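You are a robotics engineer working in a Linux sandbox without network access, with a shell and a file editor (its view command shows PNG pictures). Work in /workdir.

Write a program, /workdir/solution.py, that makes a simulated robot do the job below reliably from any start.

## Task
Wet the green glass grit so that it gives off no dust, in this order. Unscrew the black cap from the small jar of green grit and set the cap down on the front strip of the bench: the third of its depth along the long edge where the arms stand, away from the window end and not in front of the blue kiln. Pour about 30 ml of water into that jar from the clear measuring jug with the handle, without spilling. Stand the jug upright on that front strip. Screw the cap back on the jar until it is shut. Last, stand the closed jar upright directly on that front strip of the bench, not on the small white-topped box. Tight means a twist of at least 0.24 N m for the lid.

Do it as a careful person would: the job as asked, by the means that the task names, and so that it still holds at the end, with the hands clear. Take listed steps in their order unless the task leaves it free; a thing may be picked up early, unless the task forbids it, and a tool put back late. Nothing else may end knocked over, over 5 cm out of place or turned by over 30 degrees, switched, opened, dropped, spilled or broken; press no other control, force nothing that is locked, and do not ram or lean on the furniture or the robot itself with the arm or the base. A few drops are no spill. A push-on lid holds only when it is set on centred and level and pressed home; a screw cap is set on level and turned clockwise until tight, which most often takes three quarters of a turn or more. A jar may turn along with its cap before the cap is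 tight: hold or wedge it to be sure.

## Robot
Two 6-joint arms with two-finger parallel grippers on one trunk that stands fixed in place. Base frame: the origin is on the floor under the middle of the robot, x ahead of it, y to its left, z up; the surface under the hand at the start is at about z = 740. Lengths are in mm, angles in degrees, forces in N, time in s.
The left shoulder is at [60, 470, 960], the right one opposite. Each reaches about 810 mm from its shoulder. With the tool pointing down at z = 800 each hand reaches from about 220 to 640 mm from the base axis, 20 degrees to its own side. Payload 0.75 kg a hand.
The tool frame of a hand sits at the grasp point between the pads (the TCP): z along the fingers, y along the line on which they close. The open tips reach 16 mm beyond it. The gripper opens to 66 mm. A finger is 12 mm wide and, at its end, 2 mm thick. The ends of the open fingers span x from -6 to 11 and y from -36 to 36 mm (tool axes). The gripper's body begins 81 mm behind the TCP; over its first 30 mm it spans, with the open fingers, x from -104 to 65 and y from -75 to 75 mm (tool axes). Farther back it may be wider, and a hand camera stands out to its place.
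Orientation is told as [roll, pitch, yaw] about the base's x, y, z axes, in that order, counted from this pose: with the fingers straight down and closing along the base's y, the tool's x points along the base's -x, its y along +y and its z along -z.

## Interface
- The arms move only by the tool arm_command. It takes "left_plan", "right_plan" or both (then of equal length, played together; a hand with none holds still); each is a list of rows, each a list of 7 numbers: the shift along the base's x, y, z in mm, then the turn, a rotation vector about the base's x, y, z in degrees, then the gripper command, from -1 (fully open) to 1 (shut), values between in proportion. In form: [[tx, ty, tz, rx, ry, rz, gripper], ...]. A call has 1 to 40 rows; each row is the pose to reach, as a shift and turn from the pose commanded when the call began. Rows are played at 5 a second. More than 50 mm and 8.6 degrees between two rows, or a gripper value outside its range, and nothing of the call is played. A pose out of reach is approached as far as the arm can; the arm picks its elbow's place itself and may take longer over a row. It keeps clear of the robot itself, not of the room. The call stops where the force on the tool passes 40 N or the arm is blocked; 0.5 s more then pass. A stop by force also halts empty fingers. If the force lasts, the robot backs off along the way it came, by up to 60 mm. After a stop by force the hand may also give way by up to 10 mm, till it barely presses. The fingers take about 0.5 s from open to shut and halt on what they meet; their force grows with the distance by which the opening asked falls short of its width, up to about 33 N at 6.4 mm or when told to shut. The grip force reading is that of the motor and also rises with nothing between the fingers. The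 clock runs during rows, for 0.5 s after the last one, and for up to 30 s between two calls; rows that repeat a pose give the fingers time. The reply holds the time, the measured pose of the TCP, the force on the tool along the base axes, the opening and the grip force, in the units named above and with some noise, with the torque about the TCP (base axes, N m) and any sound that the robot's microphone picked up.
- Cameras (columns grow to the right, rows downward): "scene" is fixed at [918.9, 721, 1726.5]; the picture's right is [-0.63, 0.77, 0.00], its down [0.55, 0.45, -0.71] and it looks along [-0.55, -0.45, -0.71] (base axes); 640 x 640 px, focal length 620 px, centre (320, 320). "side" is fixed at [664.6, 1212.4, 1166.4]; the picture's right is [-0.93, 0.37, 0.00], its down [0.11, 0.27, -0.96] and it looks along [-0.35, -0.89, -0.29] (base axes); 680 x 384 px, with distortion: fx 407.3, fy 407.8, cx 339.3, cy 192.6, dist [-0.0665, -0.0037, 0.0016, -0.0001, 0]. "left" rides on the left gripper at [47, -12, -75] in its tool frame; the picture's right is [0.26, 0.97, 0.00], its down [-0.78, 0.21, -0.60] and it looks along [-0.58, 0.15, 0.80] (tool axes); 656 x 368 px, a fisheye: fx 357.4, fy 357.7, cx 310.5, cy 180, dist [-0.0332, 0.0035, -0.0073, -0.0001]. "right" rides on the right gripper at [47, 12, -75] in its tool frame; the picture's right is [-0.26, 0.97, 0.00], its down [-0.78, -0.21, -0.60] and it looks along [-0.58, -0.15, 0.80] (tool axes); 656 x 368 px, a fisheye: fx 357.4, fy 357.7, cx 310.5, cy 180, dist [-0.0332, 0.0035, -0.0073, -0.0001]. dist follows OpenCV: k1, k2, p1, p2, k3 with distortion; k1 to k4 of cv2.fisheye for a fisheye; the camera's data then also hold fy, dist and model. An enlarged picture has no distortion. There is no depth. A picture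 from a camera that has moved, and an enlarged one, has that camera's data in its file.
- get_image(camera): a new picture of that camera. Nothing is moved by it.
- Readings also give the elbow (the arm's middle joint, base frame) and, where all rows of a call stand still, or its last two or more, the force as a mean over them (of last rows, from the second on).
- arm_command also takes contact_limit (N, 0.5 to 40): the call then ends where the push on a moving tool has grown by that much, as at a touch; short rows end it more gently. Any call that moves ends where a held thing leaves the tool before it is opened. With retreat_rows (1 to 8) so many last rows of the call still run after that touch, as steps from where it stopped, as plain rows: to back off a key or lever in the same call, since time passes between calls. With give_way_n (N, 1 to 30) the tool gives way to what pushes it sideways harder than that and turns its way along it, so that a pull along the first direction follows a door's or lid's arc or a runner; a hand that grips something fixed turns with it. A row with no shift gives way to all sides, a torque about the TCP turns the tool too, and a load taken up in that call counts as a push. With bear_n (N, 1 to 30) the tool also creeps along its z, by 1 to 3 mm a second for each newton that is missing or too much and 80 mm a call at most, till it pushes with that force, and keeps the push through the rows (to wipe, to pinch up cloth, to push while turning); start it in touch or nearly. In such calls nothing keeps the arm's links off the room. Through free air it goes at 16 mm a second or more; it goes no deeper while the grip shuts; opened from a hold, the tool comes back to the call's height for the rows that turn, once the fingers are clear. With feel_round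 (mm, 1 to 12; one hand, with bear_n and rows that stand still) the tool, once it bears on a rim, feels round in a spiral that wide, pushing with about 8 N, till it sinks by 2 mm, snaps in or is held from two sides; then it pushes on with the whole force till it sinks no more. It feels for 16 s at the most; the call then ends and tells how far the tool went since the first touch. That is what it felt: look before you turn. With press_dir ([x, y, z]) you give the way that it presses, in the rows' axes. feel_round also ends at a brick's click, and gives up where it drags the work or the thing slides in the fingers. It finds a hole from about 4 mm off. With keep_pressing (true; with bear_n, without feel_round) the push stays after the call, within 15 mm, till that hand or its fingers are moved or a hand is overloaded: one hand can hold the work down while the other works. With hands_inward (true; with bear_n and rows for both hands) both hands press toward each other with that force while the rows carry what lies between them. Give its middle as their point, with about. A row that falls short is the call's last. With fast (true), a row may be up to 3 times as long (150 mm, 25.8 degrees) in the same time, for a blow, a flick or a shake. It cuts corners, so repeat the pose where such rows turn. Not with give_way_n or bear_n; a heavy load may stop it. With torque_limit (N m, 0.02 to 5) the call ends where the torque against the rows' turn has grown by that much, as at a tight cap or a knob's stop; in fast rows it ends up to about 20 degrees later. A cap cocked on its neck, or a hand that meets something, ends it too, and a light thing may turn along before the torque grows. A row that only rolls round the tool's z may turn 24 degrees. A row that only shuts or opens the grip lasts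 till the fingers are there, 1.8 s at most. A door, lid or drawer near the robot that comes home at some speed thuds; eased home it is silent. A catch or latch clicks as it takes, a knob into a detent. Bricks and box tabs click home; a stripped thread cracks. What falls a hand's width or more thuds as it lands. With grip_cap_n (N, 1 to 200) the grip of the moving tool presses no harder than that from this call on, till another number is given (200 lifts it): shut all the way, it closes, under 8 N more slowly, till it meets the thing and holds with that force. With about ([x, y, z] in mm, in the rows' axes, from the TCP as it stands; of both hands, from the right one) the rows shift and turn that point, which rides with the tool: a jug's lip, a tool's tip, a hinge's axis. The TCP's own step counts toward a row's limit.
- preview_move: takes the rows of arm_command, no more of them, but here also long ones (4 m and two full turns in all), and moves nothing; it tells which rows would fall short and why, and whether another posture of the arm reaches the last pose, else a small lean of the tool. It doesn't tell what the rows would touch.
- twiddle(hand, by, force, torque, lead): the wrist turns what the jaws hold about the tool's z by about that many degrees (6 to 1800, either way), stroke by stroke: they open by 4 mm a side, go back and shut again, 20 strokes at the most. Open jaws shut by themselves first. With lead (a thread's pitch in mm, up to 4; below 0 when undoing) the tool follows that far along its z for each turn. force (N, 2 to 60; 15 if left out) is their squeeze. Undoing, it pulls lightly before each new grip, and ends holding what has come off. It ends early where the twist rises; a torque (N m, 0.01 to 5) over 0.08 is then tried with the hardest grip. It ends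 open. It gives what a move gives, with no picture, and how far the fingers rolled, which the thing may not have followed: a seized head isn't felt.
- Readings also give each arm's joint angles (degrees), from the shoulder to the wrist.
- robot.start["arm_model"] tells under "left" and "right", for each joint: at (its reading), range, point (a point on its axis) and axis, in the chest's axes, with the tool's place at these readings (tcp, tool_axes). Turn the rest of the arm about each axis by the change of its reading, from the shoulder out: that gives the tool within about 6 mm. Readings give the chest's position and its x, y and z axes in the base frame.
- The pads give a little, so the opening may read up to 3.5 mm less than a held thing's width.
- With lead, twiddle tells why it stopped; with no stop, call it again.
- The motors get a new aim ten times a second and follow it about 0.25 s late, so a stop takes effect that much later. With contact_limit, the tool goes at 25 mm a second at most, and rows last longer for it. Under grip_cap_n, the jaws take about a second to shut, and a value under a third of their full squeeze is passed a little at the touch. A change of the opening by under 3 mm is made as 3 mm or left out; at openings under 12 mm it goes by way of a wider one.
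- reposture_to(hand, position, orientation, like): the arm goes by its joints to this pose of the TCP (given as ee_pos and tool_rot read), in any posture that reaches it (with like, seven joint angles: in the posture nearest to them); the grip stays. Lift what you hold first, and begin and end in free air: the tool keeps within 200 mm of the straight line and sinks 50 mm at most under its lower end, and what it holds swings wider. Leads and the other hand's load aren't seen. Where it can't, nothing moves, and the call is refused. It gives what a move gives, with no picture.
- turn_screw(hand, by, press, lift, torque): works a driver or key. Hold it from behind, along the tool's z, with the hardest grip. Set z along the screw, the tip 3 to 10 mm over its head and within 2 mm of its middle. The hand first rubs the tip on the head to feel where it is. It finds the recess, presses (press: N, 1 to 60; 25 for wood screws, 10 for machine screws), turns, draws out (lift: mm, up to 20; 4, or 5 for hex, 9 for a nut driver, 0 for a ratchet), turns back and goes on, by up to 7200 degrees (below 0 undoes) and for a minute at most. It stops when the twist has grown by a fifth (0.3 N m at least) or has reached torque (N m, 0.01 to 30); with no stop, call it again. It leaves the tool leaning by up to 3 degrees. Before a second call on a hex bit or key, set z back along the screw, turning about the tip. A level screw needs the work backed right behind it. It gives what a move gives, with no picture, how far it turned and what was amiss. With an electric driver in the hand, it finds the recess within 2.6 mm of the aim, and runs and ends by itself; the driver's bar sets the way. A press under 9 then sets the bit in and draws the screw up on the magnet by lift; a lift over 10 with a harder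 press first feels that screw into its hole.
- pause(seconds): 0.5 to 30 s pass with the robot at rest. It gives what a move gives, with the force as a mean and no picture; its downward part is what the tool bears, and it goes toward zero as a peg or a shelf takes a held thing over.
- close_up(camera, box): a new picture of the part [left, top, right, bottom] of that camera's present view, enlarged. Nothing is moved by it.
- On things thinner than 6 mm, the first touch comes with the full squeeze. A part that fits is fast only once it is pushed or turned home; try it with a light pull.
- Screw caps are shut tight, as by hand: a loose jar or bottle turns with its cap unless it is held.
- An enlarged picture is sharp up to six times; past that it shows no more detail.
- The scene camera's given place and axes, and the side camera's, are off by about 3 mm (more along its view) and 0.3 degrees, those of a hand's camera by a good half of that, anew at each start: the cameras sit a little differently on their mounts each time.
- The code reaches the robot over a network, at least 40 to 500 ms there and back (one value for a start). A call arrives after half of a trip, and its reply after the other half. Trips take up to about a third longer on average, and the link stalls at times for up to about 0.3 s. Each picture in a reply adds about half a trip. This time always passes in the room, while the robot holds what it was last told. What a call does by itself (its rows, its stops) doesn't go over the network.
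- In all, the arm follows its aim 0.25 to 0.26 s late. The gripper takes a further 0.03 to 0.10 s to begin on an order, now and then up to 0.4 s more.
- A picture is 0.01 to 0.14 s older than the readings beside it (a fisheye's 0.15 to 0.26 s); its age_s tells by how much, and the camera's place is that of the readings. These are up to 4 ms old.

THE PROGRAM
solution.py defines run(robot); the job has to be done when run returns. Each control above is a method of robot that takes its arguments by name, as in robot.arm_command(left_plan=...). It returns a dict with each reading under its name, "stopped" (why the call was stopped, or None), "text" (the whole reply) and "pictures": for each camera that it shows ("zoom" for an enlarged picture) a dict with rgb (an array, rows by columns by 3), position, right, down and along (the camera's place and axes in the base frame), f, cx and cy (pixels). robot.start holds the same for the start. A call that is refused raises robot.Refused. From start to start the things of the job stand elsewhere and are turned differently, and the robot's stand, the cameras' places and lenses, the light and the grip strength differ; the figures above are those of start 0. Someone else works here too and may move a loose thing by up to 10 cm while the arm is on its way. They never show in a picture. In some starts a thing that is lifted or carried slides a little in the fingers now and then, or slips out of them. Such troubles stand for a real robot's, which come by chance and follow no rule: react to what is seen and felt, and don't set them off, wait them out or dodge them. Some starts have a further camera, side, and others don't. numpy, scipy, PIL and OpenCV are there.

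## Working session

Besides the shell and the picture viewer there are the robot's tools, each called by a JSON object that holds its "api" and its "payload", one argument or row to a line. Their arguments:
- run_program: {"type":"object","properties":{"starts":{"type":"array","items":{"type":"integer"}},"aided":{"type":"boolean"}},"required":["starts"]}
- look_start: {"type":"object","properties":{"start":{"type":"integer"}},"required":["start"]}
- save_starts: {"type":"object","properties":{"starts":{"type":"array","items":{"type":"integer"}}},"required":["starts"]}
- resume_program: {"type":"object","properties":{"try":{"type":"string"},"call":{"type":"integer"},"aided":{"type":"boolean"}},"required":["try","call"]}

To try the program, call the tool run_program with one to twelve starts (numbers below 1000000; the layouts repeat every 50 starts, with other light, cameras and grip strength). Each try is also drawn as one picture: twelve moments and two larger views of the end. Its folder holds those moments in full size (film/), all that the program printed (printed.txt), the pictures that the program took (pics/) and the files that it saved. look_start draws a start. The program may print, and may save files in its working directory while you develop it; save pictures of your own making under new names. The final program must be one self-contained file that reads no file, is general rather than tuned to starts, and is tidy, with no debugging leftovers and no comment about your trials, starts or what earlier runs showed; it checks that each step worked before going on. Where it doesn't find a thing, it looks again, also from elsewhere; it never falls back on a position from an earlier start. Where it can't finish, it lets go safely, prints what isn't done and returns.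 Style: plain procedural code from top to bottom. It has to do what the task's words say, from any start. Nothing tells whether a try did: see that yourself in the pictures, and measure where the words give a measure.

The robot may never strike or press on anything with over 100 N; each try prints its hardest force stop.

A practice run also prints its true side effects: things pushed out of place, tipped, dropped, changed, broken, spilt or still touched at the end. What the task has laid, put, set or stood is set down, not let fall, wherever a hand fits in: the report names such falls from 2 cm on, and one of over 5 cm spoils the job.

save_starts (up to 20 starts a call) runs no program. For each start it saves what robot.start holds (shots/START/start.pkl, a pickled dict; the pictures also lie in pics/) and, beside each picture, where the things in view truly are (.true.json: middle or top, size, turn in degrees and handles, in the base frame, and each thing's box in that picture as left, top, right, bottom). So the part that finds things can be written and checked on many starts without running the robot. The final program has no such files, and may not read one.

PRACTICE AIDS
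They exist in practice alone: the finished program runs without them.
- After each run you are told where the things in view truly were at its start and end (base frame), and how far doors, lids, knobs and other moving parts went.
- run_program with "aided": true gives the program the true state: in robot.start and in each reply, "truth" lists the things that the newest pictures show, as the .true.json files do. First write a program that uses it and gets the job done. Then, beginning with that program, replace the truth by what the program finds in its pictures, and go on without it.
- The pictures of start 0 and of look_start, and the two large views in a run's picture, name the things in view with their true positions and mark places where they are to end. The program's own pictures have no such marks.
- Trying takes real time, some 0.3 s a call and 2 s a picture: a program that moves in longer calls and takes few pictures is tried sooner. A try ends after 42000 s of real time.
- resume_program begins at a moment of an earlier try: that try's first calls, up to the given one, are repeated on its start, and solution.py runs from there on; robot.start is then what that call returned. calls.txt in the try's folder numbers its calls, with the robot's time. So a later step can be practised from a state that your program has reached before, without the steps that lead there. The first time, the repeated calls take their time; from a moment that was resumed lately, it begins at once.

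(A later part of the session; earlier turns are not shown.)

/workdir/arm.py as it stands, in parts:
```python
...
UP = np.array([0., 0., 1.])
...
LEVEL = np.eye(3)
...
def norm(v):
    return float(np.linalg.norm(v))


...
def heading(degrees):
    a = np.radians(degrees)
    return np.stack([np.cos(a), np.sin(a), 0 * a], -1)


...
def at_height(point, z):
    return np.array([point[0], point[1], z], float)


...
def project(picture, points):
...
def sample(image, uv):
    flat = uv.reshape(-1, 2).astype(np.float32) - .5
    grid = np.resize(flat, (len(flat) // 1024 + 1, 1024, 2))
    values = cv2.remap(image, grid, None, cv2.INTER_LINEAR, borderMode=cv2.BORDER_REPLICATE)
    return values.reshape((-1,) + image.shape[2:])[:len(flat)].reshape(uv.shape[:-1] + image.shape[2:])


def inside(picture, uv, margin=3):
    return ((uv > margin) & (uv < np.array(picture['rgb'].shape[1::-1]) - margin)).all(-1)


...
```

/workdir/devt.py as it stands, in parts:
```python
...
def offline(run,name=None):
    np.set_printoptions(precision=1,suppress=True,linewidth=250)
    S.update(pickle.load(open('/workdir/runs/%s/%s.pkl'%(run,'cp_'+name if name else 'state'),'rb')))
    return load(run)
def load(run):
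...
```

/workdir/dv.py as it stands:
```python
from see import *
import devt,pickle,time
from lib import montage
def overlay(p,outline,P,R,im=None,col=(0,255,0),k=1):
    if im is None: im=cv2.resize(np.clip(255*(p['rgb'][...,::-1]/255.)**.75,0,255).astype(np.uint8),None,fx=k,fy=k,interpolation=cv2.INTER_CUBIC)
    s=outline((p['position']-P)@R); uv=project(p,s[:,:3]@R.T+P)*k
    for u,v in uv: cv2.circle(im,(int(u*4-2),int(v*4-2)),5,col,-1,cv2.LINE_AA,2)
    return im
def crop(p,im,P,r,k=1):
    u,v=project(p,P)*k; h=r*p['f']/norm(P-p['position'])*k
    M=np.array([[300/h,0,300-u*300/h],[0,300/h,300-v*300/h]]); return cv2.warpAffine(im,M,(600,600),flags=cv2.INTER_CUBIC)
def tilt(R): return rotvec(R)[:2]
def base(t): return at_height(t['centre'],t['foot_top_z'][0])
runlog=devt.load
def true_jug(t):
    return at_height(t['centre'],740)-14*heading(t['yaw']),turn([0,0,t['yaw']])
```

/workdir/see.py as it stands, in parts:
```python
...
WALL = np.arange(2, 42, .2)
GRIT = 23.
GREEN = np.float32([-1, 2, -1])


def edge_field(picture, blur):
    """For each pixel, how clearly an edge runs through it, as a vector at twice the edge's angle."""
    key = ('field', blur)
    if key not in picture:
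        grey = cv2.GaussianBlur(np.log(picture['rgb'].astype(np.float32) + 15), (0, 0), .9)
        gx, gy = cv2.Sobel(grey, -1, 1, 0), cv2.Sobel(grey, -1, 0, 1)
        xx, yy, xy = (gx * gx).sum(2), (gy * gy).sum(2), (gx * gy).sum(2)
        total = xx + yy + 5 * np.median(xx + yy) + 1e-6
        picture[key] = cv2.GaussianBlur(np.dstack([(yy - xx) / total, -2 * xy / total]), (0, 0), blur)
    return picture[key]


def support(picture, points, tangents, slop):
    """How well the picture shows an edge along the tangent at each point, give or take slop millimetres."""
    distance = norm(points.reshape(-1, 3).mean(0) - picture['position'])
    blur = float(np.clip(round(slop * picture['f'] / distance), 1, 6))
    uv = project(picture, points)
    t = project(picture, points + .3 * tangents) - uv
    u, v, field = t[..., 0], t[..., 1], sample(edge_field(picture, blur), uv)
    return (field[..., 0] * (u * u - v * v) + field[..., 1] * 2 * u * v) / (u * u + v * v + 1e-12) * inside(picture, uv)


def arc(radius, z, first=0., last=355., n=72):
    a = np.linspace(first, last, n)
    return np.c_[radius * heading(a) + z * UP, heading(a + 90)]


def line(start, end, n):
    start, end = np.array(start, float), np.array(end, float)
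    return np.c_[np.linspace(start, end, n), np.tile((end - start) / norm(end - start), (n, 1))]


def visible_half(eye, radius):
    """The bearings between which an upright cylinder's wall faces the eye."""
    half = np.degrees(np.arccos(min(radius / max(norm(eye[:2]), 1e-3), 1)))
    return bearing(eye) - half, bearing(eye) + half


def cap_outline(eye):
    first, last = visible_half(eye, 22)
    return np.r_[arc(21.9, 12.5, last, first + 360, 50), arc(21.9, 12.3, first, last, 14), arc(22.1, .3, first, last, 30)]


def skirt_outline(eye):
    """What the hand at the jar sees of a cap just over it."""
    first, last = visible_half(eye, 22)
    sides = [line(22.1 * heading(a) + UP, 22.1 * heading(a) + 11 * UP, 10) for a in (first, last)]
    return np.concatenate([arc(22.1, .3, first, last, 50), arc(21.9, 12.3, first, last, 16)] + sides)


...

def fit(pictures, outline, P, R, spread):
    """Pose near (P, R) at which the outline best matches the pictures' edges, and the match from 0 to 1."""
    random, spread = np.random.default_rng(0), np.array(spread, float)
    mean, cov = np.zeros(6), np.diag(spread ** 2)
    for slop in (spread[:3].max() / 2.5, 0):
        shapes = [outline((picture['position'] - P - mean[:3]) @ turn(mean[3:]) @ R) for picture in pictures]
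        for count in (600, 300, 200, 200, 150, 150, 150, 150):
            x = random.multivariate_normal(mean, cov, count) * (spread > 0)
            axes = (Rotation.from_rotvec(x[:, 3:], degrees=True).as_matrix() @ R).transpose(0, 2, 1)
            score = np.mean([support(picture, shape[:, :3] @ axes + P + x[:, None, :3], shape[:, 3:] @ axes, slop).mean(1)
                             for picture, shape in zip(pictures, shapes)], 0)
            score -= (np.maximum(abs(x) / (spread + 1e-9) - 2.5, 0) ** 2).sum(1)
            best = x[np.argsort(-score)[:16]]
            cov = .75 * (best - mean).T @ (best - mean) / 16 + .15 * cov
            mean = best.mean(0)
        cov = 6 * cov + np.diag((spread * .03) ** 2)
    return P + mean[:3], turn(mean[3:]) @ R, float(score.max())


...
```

```bash
cd /workdir; grep -n "CHECKPOINT" runs/027_start13/out.txt; awk '/CHECKPOINT picked/{c++} c==1' runs/027_start13/out.txt | cut -c1-260 | head -120
```

```text
6:CHECKPOINT survey 5 real 11
58:CHECKPOINT ready_jug 40 real 291
136:CHECKPOINT open_jar 79 real 448
140:CHECKPOINT clear 82 real 453
162:CHECKPOINT picked 97 real 492
178:CHECKPOINT over 105 real 514
338:CHECKPOINT picked 189 real 802
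354:CHECKPOINT over 197 real 822
417:CHECKPOINT tight 226 real 940
421:CHECKPOINT shut_jar 229 real 948
437:CHECKPOINT stand_jar 239 real 983
CHECKPOINT picked 97 real 492
   cap [ 0.  -1.3 19.7] [-2.4  1.3  0. ] 0.84
100 169.7 r reposture<go           [ 315.9 -109.4  961.4] q [  52.5   20.1   80.8    2.4   80.9 -115.1] F [-11.0, -13.0, -4.1] [0.22, -0.23, -0.02] o 42.5
          left [ 315.2 -102.3  846.2] [-1.0, 2.4, 0.2] 49.5
         true  lid [325, -106, 948, -91, 0]
101 171.5 r move<seat_cap          [ 316.  -103.   922.4] q [  53.    23.1   83.8    2.4   75.2 -115.3] F [1.9, 0.8, 6.1] [-0.22, 0.18, 0.04] o 42.5
          left [ 315.3 -102.4  846.2] [-1.2, 1.3, 0.2] 49.5
         true  lid [325, -100, 908, -90, 1]
102 173.8 r move<seat_cap          [ 315.7 -106.4  906.7] q [  52.7   23.2   86.9    2.6   71.4 -115.5] F [5.4, 8.7, 0.8] [-0.25, 0.16, -0.01] o 42.5
          left [ 315.3 -102.4  846.2] [-1.7, 2.3, 0.4] 49.5
         true  lid [325, -103, 893, -90, 0]
   gap [-3.4 -1.1 79.9] guess [-0.5 -0.1 80.2] [ 316.2 -104.5  807.6] 0.69 0.63
104 175.6 r move<seat_cap          [ 318.5 -106.   903.7] q [  52.6   23.6   86.8    2.2   71.  -115.2] F [-2.8, -2.4, -2.1] [0.06, -0.03, -0.05] o 42.5
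          left [ 315.4 -102.4  846.1] [0.2, 0.4, 1.7] 49.5
         true  lid [328, -103, 890, -91, 0]
   gap [-0.7 -1.  76.6] guess [-0.4 -0.8 76.8] [ 316.2 -104.5  807.6] 0.69 0.69
CHECKPOINT over 105 real 514
106 177.2 r centre<seat_cap        [ 319.6 -104.5  903.8] q [  52.6   23.6   86.7    2.2   70.4 -115.2] F [3.0, 3.2, 1.5] [-0.2, 0.27, 0.01] o 42.5
          left [ 315.4 -102.4  846.1] [-0.5, 0.4, 0.4] 49.5
         true  lid [329, -101, 890, -91, 1]
107 178.5 r centre<seat_cap        [ 318.6 -105.4  903.7] q [  52.6   23.6   86.7    2.3   70.7 -115.3] F [-2.9, -2.6, -3.0] [0.18, -0.27, 0.0] o 42.5
          left [ 315.4 -102.5  846.1] [-1.1, -0.2, 0.7] 49.5
108 179.7 r centre<seat_cap        [ 318.7 -105.3  903.5] q [  52.6   23.6   86.8    2.3   70.6 -115.3] F [5.1, 7.9, 1.7] [-0.24, 0.15, 0.07] o 42.5
          left [ 315.4 -102.5  846.1] [-0.7, 0.5, 1.0] 49.5
109 181.8 r seat_cap<shut_jar      [ 318.2 -106.   894.6] q [  52.6   24.7   86.9    2.2   70.3 -115.2] F [-0.6, -0.1, -1.7] [0.23, -0.31, 0.0] o 42.5
          left [ 315.  -103.3  846.2] [-0.6, 1.2, 0.7] 49.5
         true  jar [328, -103, 844, -87, 0]  lid [328, -103, 880, -91, 0]
   gap [-0.  -0.1 67.8] guess [-1.  -1.2 67.5] [ 315.7 -105.1  807.6] 0.66 0.69
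111 187.8 r roll<screw_down        [ 317.3 -103.7  893.4] q [ 52.7  24.7  87.1   2.2  70.1 -25.4] F [0.4, 0.7, 0.6] [0.09, -0.22, 0.05] o 42.5
          left [ 315.5 -103.1  846.2] [-1.1, 2.2, 0.1] 49.5
         true  lid [328, -102, 880, 180, 1]
   gap [ 0.1 -0.3 66.5] guess [ 0.  0. 66.] [ 316.3 -104.9  807.6] 0.65 0.66
   gap [ 0.1 -0.2 66.6] guess [ 0.  0. 67.] [ 316.3 -104.9  807.6] 0.64 0.66
114 189.9 r fingers<regrip         [ 317.  -103.8  893.4] q [ 52.7  24.7  87.1   2.3  70.2 -25.4] F [-2.7, -3.5, -1.5] [0.14, -0.27, -0.01] o 51.5
          left [ 315.5 -103.1  846.1] [-0.6, 0.9, 0.1] 49.5
115 193.3 r roll<regrip            [ 317.8 -106.5  893.5] q [  52.7   24.7   87.1    2.2   70.3 -114.9] F [-0.3, -1.8, -0.8] [0.15, -0.05, -0.1] o 51.5
          left [ 315.7 -102.6  845.8] [0.1, 1.9, 0.3] 49.5
116 195.1 r fingers<grip           [ 317.6 -106.1  893.4] q [  52.7   24.7   87.1    2.3   70.2 -114.9] F [-1.7, -1.4, 0.1] [0.22, -0.29, -0.01] o 42.7
          left [ 315.  -103.1  845.4] [-1.7, 1.8, -0.3] 49.5
117 200.8 r roll<screw_down        [ 316.1 -103.3  892.4] q [ 52.7  24.7  87.2   2.4  70.1 -25.4] F [5.1, 7.0, 1.7] [-0.15, 0.5, 0.06] o 42.7
          left [ 314.6 -103.4  845.6] [0.9, -1.3, 0.3] 49.5
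         true  lid [327, -103, 878, 90, 1]
   gap [ 0.1 -0.4 65.6] guess [ 0.  0. 66.] [ 314.7 -105.   807. ] 0.58 0.59
119 202.6 r fingers<regrip         [ 316.9 -103.7  892.6] q [ 52.7  24.7  87.3   2.2  69.9 -25.1] F [1.2, 2.5, 0.9] [0.14, -0.23, -0.04] o 50.6
          left [ 314.8 -103.2  845.5] [0.1, -0.7, 0.3] 49.5
120 206.0 r roll<regrip            [ 318.1 -106.4  892.4] q [  52.7   24.7   87.3    2.1   69.9 -114.1] F [-1.4, -3.2, -0.5] [0.08, 0.05, -0.05] o 50.6
          left [ 314.9 -103.   845.2] [0.3, -0.4, -0.1] 49.5
121 207.8 r fingers<grip           [ 318.1 -106.1  892.6] q [  52.7   24.7   87.2    2.2   70.  -114.4] F [-3.6, -4.6, 0.5] [0.17, -0.29, -0.01] o 42.5
          left [ 314.6 -103.1  845.2] [-0.1, -0.9, -0.7] 49.5
122 214.1 r roll<screw_down        [ 316.1 -103.4  891.8] q [ 52.7  24.8  87.3   2.3  69.9 -31.6] F [5.4, 6.0, 3.3] [-0.36, 0.3, -0.13] o 42.5
          left [ 315.3 -102.9  845.5] [-0.5, 2.7, -0.7] 49.3
   >> ['stopped in row 23 (right hand): the torque grew by the amount asked; the commanded pose is now the measured one']
         true  jar [327, -102, 843, -89, 1]  lid [327, -101, 877, 8, 1]
   gap [-0.7  1.2 63. ] guess [ 0.  0. 66.] [ 315.5 -105.2  804.6] 0.49 0.55
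124 215.8 r fingers<regrip         [ 315.7 -103.7  891.8] q [ 52.7  24.8  87.3   2.4  70.  -32. ] F [-0.5, -2.1, -0.8] [0.17, -0.26, 0.02] o 51.5
          left [ 315.3 -102.8  845.3] [-0.5, 2.3, -0.2] 49.3
125 219.1 r roll<regrip            [ 315.7 -106.   895.1] q [  52.3   24.8   86.6    3.6   71.3 -115.8] F [-10.2, -11.4, -1.0] [0.16, -0.24, -0.04] o 51.5
          left [ 315.2 -102.9  845.1] [-0.7, 1.6, -0.3] 49.3
126 220.9 r fingers<grip           [ 315.9 -105.6  895.5] q [  52.4   24.9   86.4    3.6   71.5 -115.8] F [-10.1, -11.9, -0.2] [0.33, -0.16, -0.05] o 42.2
          left [ 314.6 -103.2  845.1] [-0.6, 0.5, -0.1] 49.3
         true  lid [327, -103, 877, 7, 1]
127 223.4 r roll<screw_down        [ 319.  -102.6  898. ] q [ 52.3  24.8  86.    3.4  70.9 -95.6] F [4.4, 6.4, 3.8] [-0.1, 0.23, -0.07] o 0.0
          left [ 309.3 -105.6  845.1] [-1.8, -0.9, 1.0] 49.1
   >> ['stopped in row 6 (right hand): the held thing left the tool; the commanded pose is now the measured one']
         true  jar [321, -104, 844, -90, 7]  lid [322, -107, 878, 6, 7]
TROUBLE shut_jar the jar slipped out of the right hand
128 225.0 r fingers<withdraw       [ 319.2 -103.8  897.3] q [ 52.3  24.8  86.2   3.2  70.9 -95.6] F [1.1, 2.3, 2.4] [-0.31, 0.08, 0.04] o 66.0
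          left [ 313.1 -103.9  844.7] [0.0, -0.4, 0.4] 48.6
         true  jar [325, -101, 844, -90, 4]  lid [326, -103, 877, 7, 4]
129 227.3 r move<withdraw          [ 320.8 -104.   964. ] q [ 52.1  22.2  77.1   3.1  83.6 -95.7] F [4.7, 5.5, -1.6] [-0.04, 0.04, -0.07] o 66.0
          left [ 313.1 -103.9  844.7] [0.1, -1.0, 0.1] 48.6
130 228.5 l fingers<withdraw       [ 312.4 -103.7  844.5] q [ 69.9  43.5  95.1  25.7 -30.4 160.8] F [1.6, 0.6, 0.0] [0.0, -0.07, -0.09] o 65.8
         true  jar [323, -99, 842, -90, 0]  lid [323, -99, 876, 7, 0]
131 230.8 l move<withdraw          [276.5 -54.9 872.6] q [ 72.2  32.4 110.9  25.9 -35.1 162.6] F [2.1, -9.4, -4.9] [0.02, 0.06, 0.07] o 65.8
132 232.8 r reposture<go           [ 332.8 -327.5 1040.4] q [ 25.2  -5.9 100.    2.6  89.   -0.5] F [13.1, 7.3, 3.1] [0.15, -0.24, 0.0] o 66.0
133 234.7 l move<rise              [ 277.   -53.5 1000.6] q [ 72.2  15.5 107.5  51.8 -18.9 134.1] F [-0.7, 0.4, -8.9] [-0.15, -0.27, 0.24] o 65.8
134 237.6 l reposture<go           [ 330.1  328.5 1037.3] q [ 27.   -7.3 102.9  -1.2  86.9  -0.6] F [2.2, -1.3, -6.5] [-0.3, -0.33, 0.03] o 65.8
135 240.5 l reposture<go           [266.1 -33.4 992.2] q [ 72.9  12.9 113.4  46.4 -21.5 140.5] F [2.3, -1.0, 5.7] [0.22, 0.18, -0.29] o 65.8
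   box [ 0.8 -0.4  0.8  0.   0.3  0. ] [22 22 23 24]
   examine left jar [ 312.7 -102.   806.3] [-2.8  3.2  1.7] 0 0.83
138 243.6 l move<hold_jar          [277.  -50.6 864. ] q [ 72.3  33.  111.4  27.2 -34.9 162.2] F [-4.5, 10.1, 7.0] [0.33, 0.33, -0.02] o 65.8
   examine left jar [ 311.8 -102.4  807.1] [-1.  -0.4  1.1] 0 0.67
140 245.5 l move<hold_jar          [288.7 -70.3 857.3] q [ 71.6  37.1 106.   25.5 -35.1 163. ] F [-5.2, 10.4, 7.3] [0.12, 0.14, 0.04] o 65.8
141 247.8 l move<hold_jar          [312.3 -99.  845.7] q [ 69.8  42.9  96.6  24.7 -31.5 162.3] F [-2.8, 5.7, -1.3] [-0.27, -0.32, 0.06] o 65.8
142 249.6 l fingers<grip           [312.1 -99.3 845.8] q [ 69.8  42.9  96.6  24.6 -31.5 162.5] F [-1.3, 0.7, 0.5] [0.22, 0.27, 0.03] o 49.7
   gap [-0.8  2.3 64.3] guess [ 0.   0.  64.5] [ 313.8 -103.3  803.5] 0.53 0.63
144 251.7 r reposture<go           [ 312.7 -108.1  968. ] q [ 52.7  19.9  79.9   2.3  82.6 -24.2] F [-9.5, -12.9, -2.7] [-0.3, 0.14, -0.03] o 66.0
          left [312.2 -99.3 845.9] [-1.0, 0.2, 0.1] 49.7
145 252.8 r move<take_top          [ 315.  -101.7  915.5] q [ 52.9  23.4  84.7   2.6  74.  -24.8] F [2.2, 0.3, 5.2] [-0.27, 0.11, -0.01] o 66.0
          left [312.2 -99.4 846. ] [-2.3, 0.7, 0.0] 49.7
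   examine right cap [ 314.9 -100.7  871.8] [1.1 2.6 3.8] 0 0.78
147 255.7 r move<take_top          [ 314.6 -100.1  888.8] q [ 53.2  24.8  87.8   2.4  68.6 -24.8] F [7.0, 8.6, 1.9] [-0.23, 0.14, 0.01] o 66.0
          left [312.4 -99.4 846.1] [-1.0, 1.0, 1.7] 49.7
148 257.6 r fingers<grip           [314.3 -99.7 888.7] q [ 53.2  24.8  87.8   2.4  68.5 -24.8] F [4.4, 5.0, 1.5] [-0.27, 0.2, 0.03] o 42.7
          left [312.7 -99.1 845.8] [-0.6, 1.0, -0.2] 49.7
         true  jar [325, -98, 843, -89, 0]  lid [325, -98, 877, 7, 0]
149 260.0 r roll<unscrew           [313.7 -99.5 888.7] q [ 53.2  24.8  87.9   2.5  68.4 -39.7] F [6.8, 10.1, 2.7] [-0.32, 0.23, -0.14] o 42.7
          left [312.5 -99.1 845.6] [-1.6, 0.8, -0.1] 49.5
         true  lid [325, -98, 876, 22, 0]
150 263.1 r roll<unscrew           [ 314.3 -101.6  889.4] q [  53.3   24.7   87.9    2.3   68.5 -114.2] F [6.4, 7.6, 0.4] [-0.03, 0.29, -0.06] o 42.7
          left [312.2 -99.2 845.4] [-0.7, 1.3, 0.3] 49.5
         true  lid [324, -98, 877, 97, 0]
151 264.5 r fingers<regrip         [ 313.8 -102.   888.9] q [  53.3   24.7   88.     2.3   68.5 -114.2] F [6.3, 9.0, 0.2] [-0.26, 0.15, -0.02] o 50.6
          left [312.2 -99.3 845.5] [-0.5, 0.1, 0.3] 49.5
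152 268.0 r roll<regrip            [ 313.  -100.7  889. ] q [ 53.3  24.7  88.    2.3  68.7 -24.8] F [0.7, 2.5, -0.6] [-0.09, 0.01, 0.07] o 50.6
          left [312.2 -99.3 845.6] [0.8, 0.3, -0.7] 49.5
153 269.8 r fingers<grip           [ 313.2 -100.7  889.1] q [ 53.3  24.7  88.    2.3  68.7 -24.7] F [-1.4, 0.2, -0.2] [-0.02, -0.04, 0.0] o 42.9
          left [312.3 -99.4 845.6] [1.1, -0.1, 0.0] 49.5
154 273.4 r roll<unscrew           [ 314.6 -102.6  890. ] q [  53.3   24.6   87.9    2.3   68.6 -114.4] F [2.8, 4.0, -0.1] [-0.25, 0.09, -0.07] o 42.9
          left [311.4 -99.8 845.5] [-0.2, 0.6, -0.7] 49.5
         true  jar [323, -99, 843, -88, 0]  lid [323, -99, 878, -174, 0]
155 274.8 r fingers<regrip         [ 314.8 -102.9  890. ] q [  53.2   24.6   88.     2.3   68.6 -114.5] F [3.7, 5.3, 0.4] [-0.19, 0.09, 0.0] o 50.8
          left [311.5 -99.8 845.5] [0.3, 0.1, -0.6] 49.5
156 278.3 r roll<regrip            [ 313.7 -100.5  890. ] q [ 53.2  24.6  88.    2.4  68.6 -24.8] F [-1.8, -2.3, -3.3] [0.24, -0.21, 0.03] o 50.8
          left [311.7 -99.7 845.5] [0.1, -0.5, 0.3] 49.5
157 280.1 r fingers<grip           [ 313.2 -100.1  890.1] q [ 53.4  24.6  88.    2.3  68.6 -24.5] F [0.2, -0.1, 0.0] [0.21, 0.08, -0.03] o 42.5
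          left [312.  -99.5 845.5] [-0.8, -0.3, 0.0] 49.5
158 283.5 r roll<unscrew           [ 314.3 -102.3  891. ] q [  53.3   24.6   87.8    2.2   68.8 -114.4] F [1.8, 4.5, -0.2] [-0.08, 0.06, -0.02] o 42.5
          left [311.8 -99.7 845.5] [-1.0, -0.5, 0.1] 49.5
         true  lid [324, -99, 879, -84, 0]
```

```bash
cd /workdir; cat t37.py; python3 - <<'E'
import devt
for r in ['027_start10','027_start11','027_start12','027_start13','027_start15']:
    L=devt.load(r)
    print(r,[(i,e['call']) for i,e in enumerate(L) if e['tag'] in('cap_gap','seat_cap') and e['camera']=='left'])
E
```

```text
from dv import *
import sys
ims=[]
for spec in sys.argv[1:]:
    run,ids=spec.split(':'); L=devt.offline(run); E=[e for e in L if e['tag']=='cap_gap']
    for k in ids.split(','):
        e=E[int(k)]; p=e['picture']; im=np.clip(255*(p['rgb'][...,::-1]/255.)**.6,0,255).astype(np.uint8)
        t=e['truth']; foot=base(t['green frit jar']); u,v=project(p,foot+60*UP)
        im=cv2.warpAffine(im,np.float32([[2.4,0,320-2.4*u],[0,2.4,240-2.4*v]]),(640,480),flags=cv2.INTER_CUBIC)
        cv2.putText(im,'%s c%d lid %s'%(run,e['call'],np.subtract(t['lid']['centre'],foot)),(4,20),0,.6,(0,255,255),2); ims.append(im)
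ims+=[0*ims[0]]*(-len(ims)%3)
cv2.imwrite('view/a.png',np.vstack([np.hstack(ims[k:k+3]) for k in range(0,len(ims),3)]))
027_start10 [(9, 33), (12, 56), (16, 72), (22, 97), (24, 118), (28, 134)]
027_start11 [(10, 51), (12, 72), (16, 88)]
027_start12 [(9, 33), (11, 54), (19, 85), (20, 89), (21, 91), (22, 97), (23, 99), (24, 107), (25, 109), (26, 110), (27, 115), (28, 120), (29, 124)]
027_start13 [(10, 49), (12, 70), (20, 99), (21, 103), (22, 105), (23, 110), (24, 112), (25, 113), (26, 118), (27, 123), (31, 143), (33, 164), (40, 191), (41, 195), (42, 197), (43, 205), (44, 207), (45, 208), (46, 213), (47, 218), (48, 223), (49, 227)]
027_start15 [(9, 36), (11, 57), (20, 88), (21, 92), (22, 94), (23, 98), (24, 100), (25, 101), (26, 106), (27, 111), (28, 116), (29, 120)]
```

```bash
cd /workdir; python3 t37.py 027_start10:0,1 027_start12:0,1,3,6,-1 027_start15:4,-1; cat dv.py
```

```text
from see import *
import devt,pickle,time
from lib import montage
def overlay(p,outline,P,R,im=None,col=(0,255,0),k=1):
    if im is None: im=cv2.resize(np.clip(255*(p['rgb'][...,::-1]/255.)**.75,0,255).astype(np.uint8),None,fx=k,fy=k,interpolation=cv2.INTER_CUBIC)
    s=outline((p['position']-P)@R); uv=project(p,s[:,:3]@R.T+P)*k
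    for u,v in uv: cv2.circle(im,(int(u*4-2),int(v*4-2)),5,col,-1,cv2.LINE_AA,2)
    return im
def crop(p,im,P,r,k=1):
    u,v=project(p,P)*k; h=r*p['f']/norm(P-p['position'])*k
    M=np.array([[300/h,0,300-u*300/h],[0,300/h,300-v*300/h]]); return cv2.warpAffine(im,M,(600,600),flags=cv2.INTER_CUBIC)
def tilt(R): return rotvec(R)[:2]
def base(t): return at_height(t['centre'],t['foot_top_z'][0])
runlog=devt.load
def true_jug(t):
    return at_height(t['centre'],740)-14*heading(t['yaw']),turn([0,0,t['yaw']])
```

View /workdir/view/a.png

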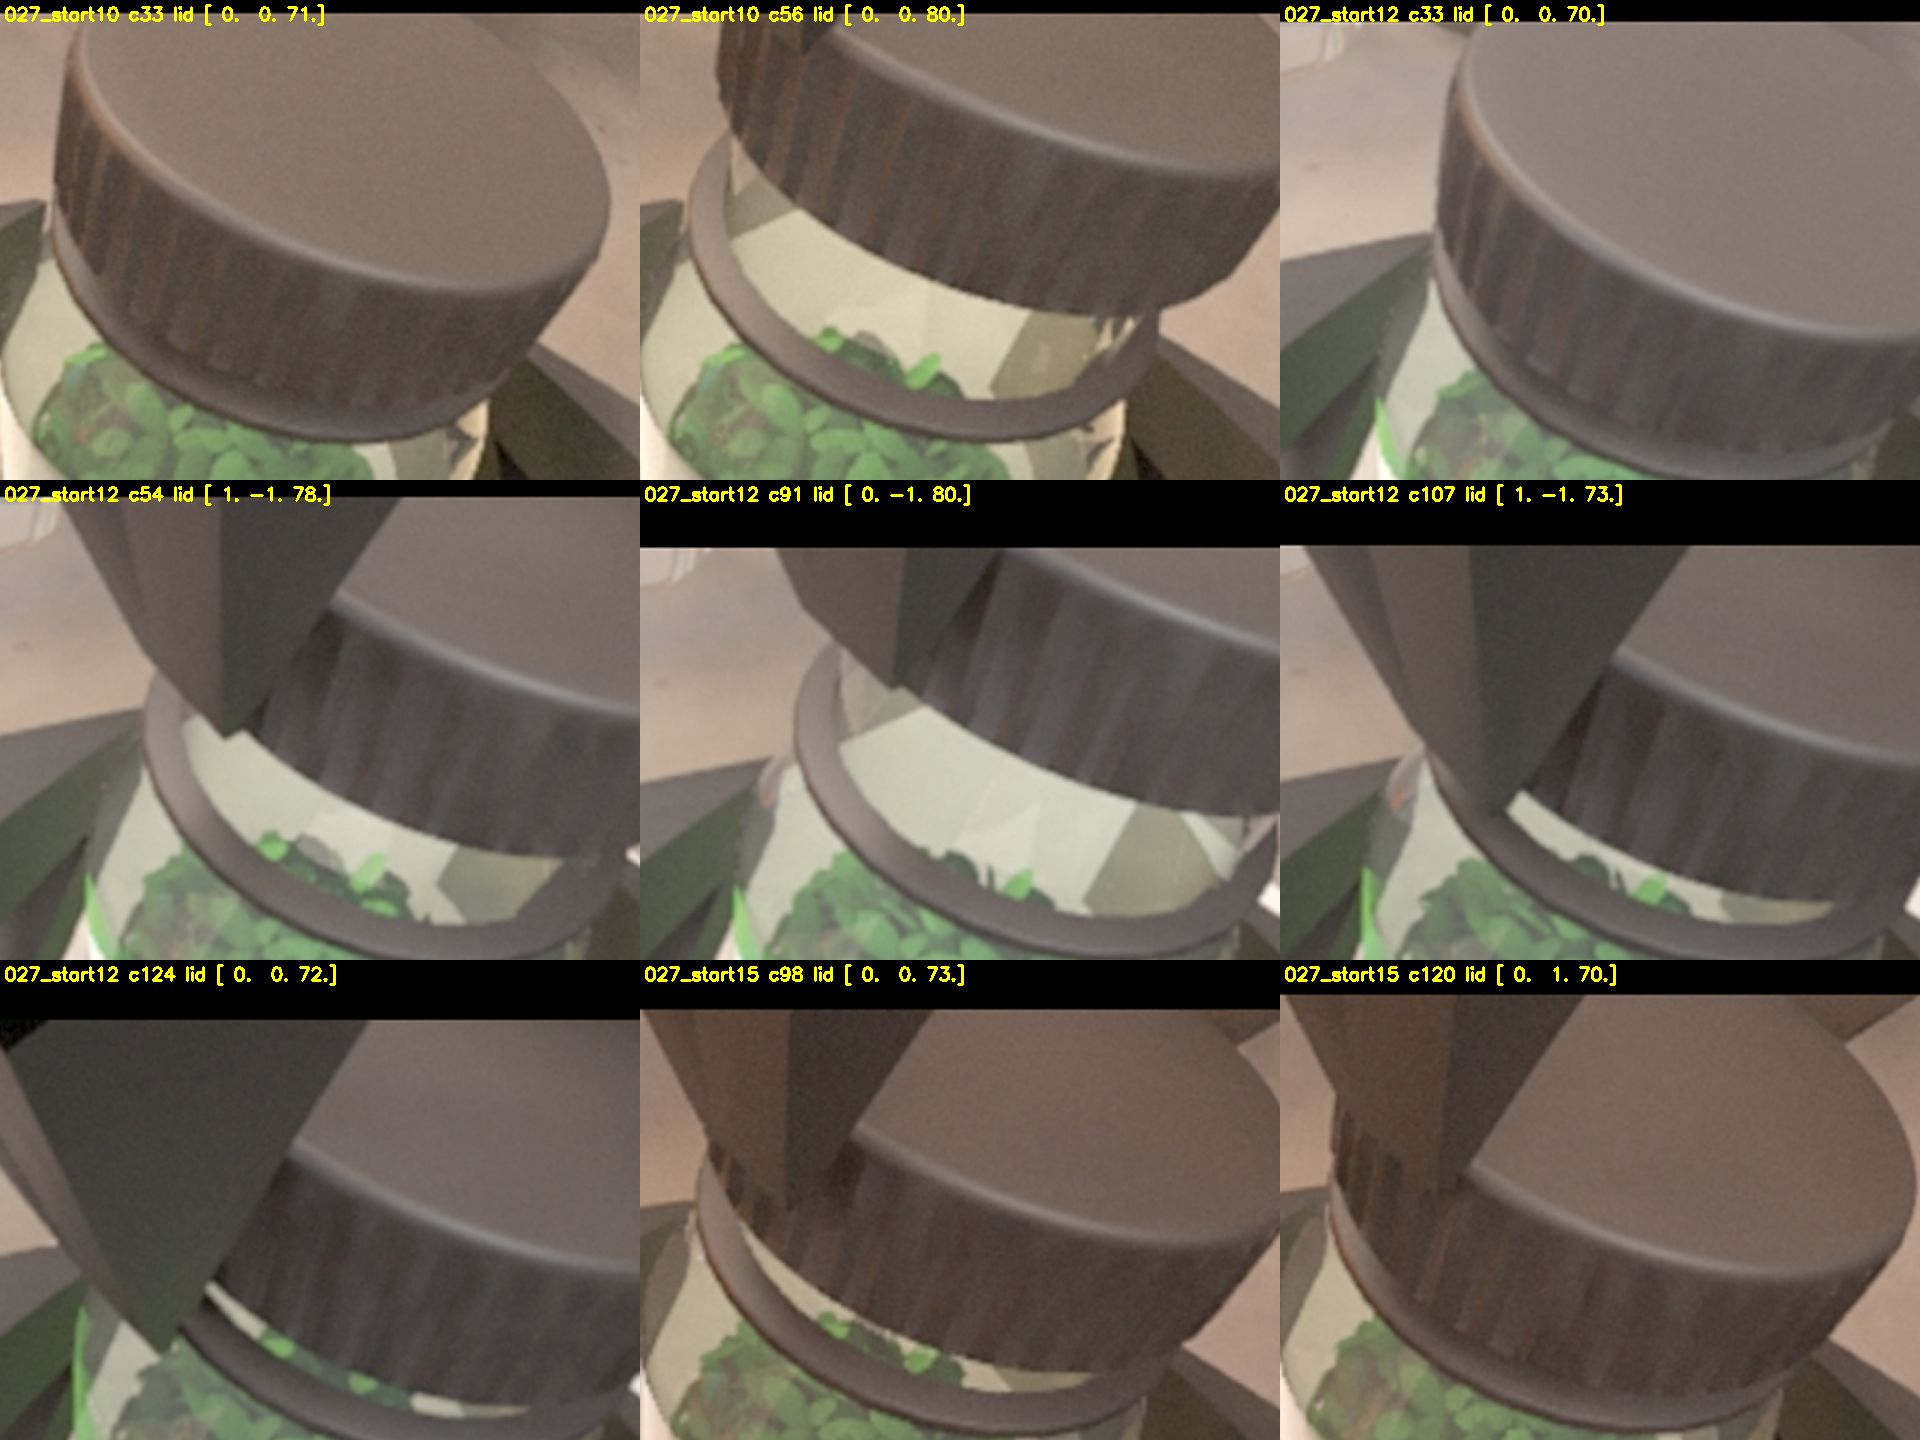

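```bash
cd /workdir; cp see.py see_029.py; cp job.py job_029.py; cp arm.py arm_029.py
python3 - <<'E'
s=open('see.py').read()
s=s.replace('''def edge_field(picture, blur):
    """For each pixel, how clearly an edge runs through it, as a vector at twice the edge's angle."""
    key = ('field', blur)
    if key not in picture:
        grey = cv2.GaussianBlur(np.log(picture['rgb'].astype(np.float32) + 15), (0, 0), .9)
        gx, gy = cv2.Sobel(grey, -1, 1, 0), cv2.Sobel(grey, -1, 0, 1)
        xx, yy, xy = (gx * gx).sum(2), (gy * gy).sum(2), (gx * gy).sum(2)
        total = xx + yy + 5 * np.median(xx + yy) + 1e-6
        picture[key] = cv2.GaussianBlur(np.dstack([(yy - xx) / total, -2 * xy / total]), (0, 0), blur)
    return picture[key]


def support(picture, points, tangents, slop):
    """How well the picture shows an edge along the tangent at each point, give or take slop millimetres."""
    distance = norm(points.reshape(-1, 3).mean(0) - picture['position'])
    blur = float(np.clip(round(slop * picture['f'] / distance), 1, 6))
    uv = project(picture, points)
    t = project(picture, points + .3 * tangents) - uv
    u, v, field = t[..., 0], t[..., 1], sample(edge_field(picture, blur), uv)
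    return (field[..., 0] * (u * u - v * v) + field[..., 1] * 2 * u * v) / (u * u + v * v + 1e-12) * inside(picture, uv)
''','''def edge_field(picture, blur, sided):
    """For each pixel, how clearly an edge runs through it: a vector at twice its angle or, if sided, along it."""
    key = ('field', blur, sided)
    if key not in picture:
        shade = cv2.GaussianBlur(np.log(picture['rgb'].astype(np.float32) + 15), (0, 0), .9)
        gx, gy = cv2.Sobel(shade, -1, 1, 0), cv2.Sobel(shade, -1, 0, 1)
        if sided:
            field = np.dstack([gy[..., 1], -gx[..., 1]]) / np.sqrt(gx ** 2 + gy ** 2 + SOFT)[..., 1:2]
        else:
            xx, yy, xy = (gx * gx).sum(2), (gy * gy).sum(2), (gx * gy).sum(2)
            field = np.dstack([yy - xx, -2 * xy]) / (xx + yy + 5 * np.median(xx + yy) + 1e-6)[..., None]
        picture[key] = cv2.GaussianBlur(field, (0, 0), blur)
    return picture[key]


def support(picture, points, tangents, slop, sided=False):
    """How well the picture shows an edge along each tangent, give or take slop millimetres; if sided, dark on its left."""
    distance = norm(points.reshape(-1, 3).mean(0) - picture['position'])
    blur = float(np.clip(round(slop * picture['f'] / distance), 1, 6))
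    uv = project(picture, points)
    t = project(picture, points + .3 * tangents) - uv
    u, v = np.moveaxis(t / (np.linalg.norm(t, axis=-1, keepdims=True) + 1e-9), -1, 0)
    u, v = (u, v) if sided else (u * u - v * v, 2 * u * v)
    field = sample(edge_field(picture, blur, sided), uv)
    return (field[..., 0] * u + field[..., 1] * v) * inside(picture, uv)
''')
s=s.replace("GRIT = 23.\n","GRIT = 23.\nSOFT = .3\n")
s=s.replace("def fit(pictures, outline, P, R, spread):","def fit(pictures, outline, P, R, spread, sided=False):")
s=s.replace("""            score = np.mean([support(picture, shape[:, :3] @ axes + P + x[:, None, :3], shape[:, 3:] @ axes, slop).mean(1)
                             for picture, shape in zip(pictures, shapes)], 0)""","""            score = np.mean([support(picture, shape[:, :3] @ axes + P + x[:, None, :3], shape[:, 3:] @ axes, slop, sided).mean(1)
                             for picture, shape in zip(pictures, shapes)], 0)""")
s=s.replace('''def skirt_outline(eye):
    """What the hand at the jar sees of a cap just over it."""
    first, last = visible_half(eye, 22)
    sides = [line(22.1 * heading(a) + UP, 22.1 * heading(a) + 11 * UP, 10) for a in (first, last)]
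    return np.concatenate([arc(22.1, .3, first, last, 50), arc(21.9, 12.3, first, last, 16)] + sides)
''','''def skirt_outline(eye):
    """What the hand at the jar sees of a cap just over it, each edge with its dark side on the left."""
    first, last = visible_half(eye, 22)
    left, right = (line(22.1 * heading(a) + UP, 22.1 * heading(a) + 11 * UP, 10) for a in (first, last))
    return np.r_[arc(22.1, .3, first, last, 50), arc(22, TOPZ, first, last, 30) * REVERSE, left * REVERSE, right]
''')
s=s.replace('''    first, last = visible_half(eye, 22)
    return np.r_[arc(22, 60, first - 10, last + 10, 50), arc(19, 61.2, first, last, 30)]''','''    """The near half of the jar's dark collar, each edge with its dark side on the left."""
    first, last = visible_half(eye, 22)
    return np.r_[arc(22, 60, first - 10, last + 10, 50), arc(19, 61.2, first, last, 30) * REVERSE]''')
s=s.replace("SOFT = .3\n","SOFT = .3\nTOPZ = 11.5\nREVERSE = np.array([1, 1, 1, -1, -1, -1])\n")
open('see.py','w').write(s)
E
cat > t38.py <<'E'
from dv import *
import see, see_029 as old, sys, re
for a in sys.argv[1:]:
    if '=' in a: setattr(see,a.split('=')[0],float(a.split('=')[1]))
for run in [a for a in sys.argv[1:] if '=' not in a]:
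    L=devt.offline(run); E=[e for e in L if e['tag']=='cap_gap']
    G=[l for l in open(f'runs/{run}/out.txt') if l.startswith('   gap')]
    print(run); prev=None
    for e in E:
        p=e['picture']; t=e['truth']; foot=base(t['green frit jar']); lid=np.subtract(t['lid']['centre'],foot)-[0,0,5.8]
        P,R=e['poses']['left']
        if prev is None or e['call']-prev[2]>22 and lid[2]<66: jar=at_height(P+3*R[:,2],806)
        else: jar=P+R@prev[0]
        jar,_,c=fit([p],near_collar_outline,jar,LEVEL,[1.5,1.5,1,0,0,0],True)
        prev=(R.T@(jar-P),0,e['call'])
        sp=1.5 if lid[2]>66.8 else 0
        rim,_,k=fit([p],skirt_outline,jar+lid*[sp>0,sp>0,1]+[sp*.6,-sp*.6,1.5],LEVEL,[sp,sp,1.2,0,0,0],True)
        print(e['call'],'in hand',prev[0],'z %.1f'%jar[2],'gap',rim-jar,'true',lid,'%.2f %.2f'%(c,k),'tilt',t['green frit jar']['tilt'])
E
python3 t38.py 027_start10 027_start11 027_start12 027_start13 027_start15; for k in 12 15; do grep "^   gap" runs/027_start$k/out.txt; done
```

```text
027_start10
33 in hand [-38.6  -0.5  22. ] z 803.5 gap [ 0.   0.  64.1] true [ 0.   0.  65.2] 0.27 0.13 tilt 0
56 in hand [-37.6  -1.3  17.4] z 805.4 gap [-1.1  0.  76.3] true [ 0.   0.  74.2] 0.49 0.60 tilt 0
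72 in hand [-36.6  -2.2  12.6] z 807.8 gap [-0.1  0.2 68.7] true [ 1.   0.  67.2] 0.48 0.68 tilt 0
97 in hand [-34.1  -1.7  12.6] z 808.4 gap [ 0.3 -0.3 67.4] true [ 0.   0.  67.2] 0.53 0.70 tilt 0
118 in hand [-34.2  -1.3  13. ] z 807.8 gap [ 0.3 -1.1 73.6] true [ 0.  -1.  73.2] 0.57 0.57 tilt 1
134 in hand [-34.8  -1.2  13.6] z 808.0 gap [ 0.4 -0.4 67.5] true [ 0.   0.  67.2] 0.55 0.70 tilt 0
027_start11
51 in hand [-33.7   2.3  14.7] z 808.5 gap [ 0.   0.  62.6] true [ 0.   0.  64.2] 0.29 0.24 tilt 0
72 in hand [-35.1   2.   11.5] z 808.0 gap [-0.5 -1.7 76.8] true [-1.  -1.  76.2] 0.51 0.55 tilt 0
   gap [-0.9  1.3 67.5] guess [ 0.   0.  64.5] [ 372.7 -105.   804.1] 0.55 0.69
   gap [-0.  -2.  71.9] guess [ 2.4 -1.8 71.7] [ 371.5 -104.5  806.4] 0.7 0.46
   gap [-0.7  3.5 82.1] guess [ 0.3  1.6 82.4] [ 371.7 -104.8  806.9] 0.74 0.5
   gap [-0.3  1.9 76.9] guess [-0.1 -0.7 74.1] [ 371.9 -104.8  806.9] 0.75 0.58
   gap [-0.2  0.3 76.4] guess [-0.4  1.4 76.8] [ 372.  -103.7  806.2] 0.73 0.57
   gap [ 0.1 -2.2 74.7] guess [-0.   0.8 73.5] [ 371.5 -103.9  805.2] 0.74 0.54
   gap [-0.4 -0.6 67.9] guess [-1.6  0.5 67.6] [ 370.5 -103.4  804.8] 0.61 0.49
   gap [ 0.7 -0.9 65.6] guess [ 0.  0. 66.] [ 368.7 -102.1  805.9] 0.69 0.68
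   gap [ 0.6 -0.8 65.8] guess [ 0.  0. 67.] [ 368.8 -102.2  805.8] 0.68 0.69
   gap [-0.6  1.4 68.6] guess [ 0.  0. 66.] [ 365.  -105.9  804.5] 0.47 0.5
   gap [-0.3  1.7 69. ] guess [ 0.  0. 66.] [ 363.8 -107.   803. ] 0.56 0.47
   gap [-0.6  1.8 62.6] guess [ 0.   0.  64.5] [ 363.7 -108.   802.7] 0.48 0.4
   gap [-1.1  1.7 63.7] guess [ 0.   0.  64.5] [ 379.9 -151.2  804.9] 0.55 0.65
   gap [-0.8  0.3 75.7] guess [-0.9 -1.9 74.6] [ 376.9 -150.2  807.4] 0.68 0.64
   gap [-4.3 -3.3 78. ] guess [-0.4  0.8 80.5] [ 376.8 -149.4  807.1] 0.69 0.62
   gap [-2.1 -1.2 76. ] guess [-2.2 -1.4 75.7] [ 376.8 -149.4  807. ] 0.68 0.66
   gap [-0.2  0.9 68.8] guess [-0.9 -0.5 67.6] [ 376.6 -150.5  805.8] 0.66 0.63
   gap [ 0.   0.4 67.1] guess [ 0.  0. 66.] [ 374.8 -151.3  806.9] 0.64 0.66
   gap [ 0.2 -0.5 65.9] guess [ 0.  0. 67.] [ 374.5 -150.4  808.2] 0.66 0.65
   gap [-0.5  1.2 67.5] guess [ 0.  0. 66.] [ 375.6 -151.3  805.7] 0.59 0.55
   gap [-1.1  2.1 63.3] guess [ 0.  0. 66.] [ 376.6 -152.2  803.2] 0.53 0.62
   gap [-1.6  1.5 63.7] guess [ 0.  0. 66.] [ 377.7 -151.2  802.4] 0.54 0.58
   gap [-2.1  2.3 65.3] guess [ 0.   0.  64.5] [ 378.  -151.7  801.4] 0.56 0.6Traceback (most recent call last):
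  File "/workdir/t38.py", line 10, in <module>
    p=e['picture']; t=e['truth']; foot=base(t['green frit jar']); lid=np.subtract(t['lid']['centre'],foot)-[0,0,5.8]
                                                                                  ~^^^^^^^
KeyError: 'lid'
```

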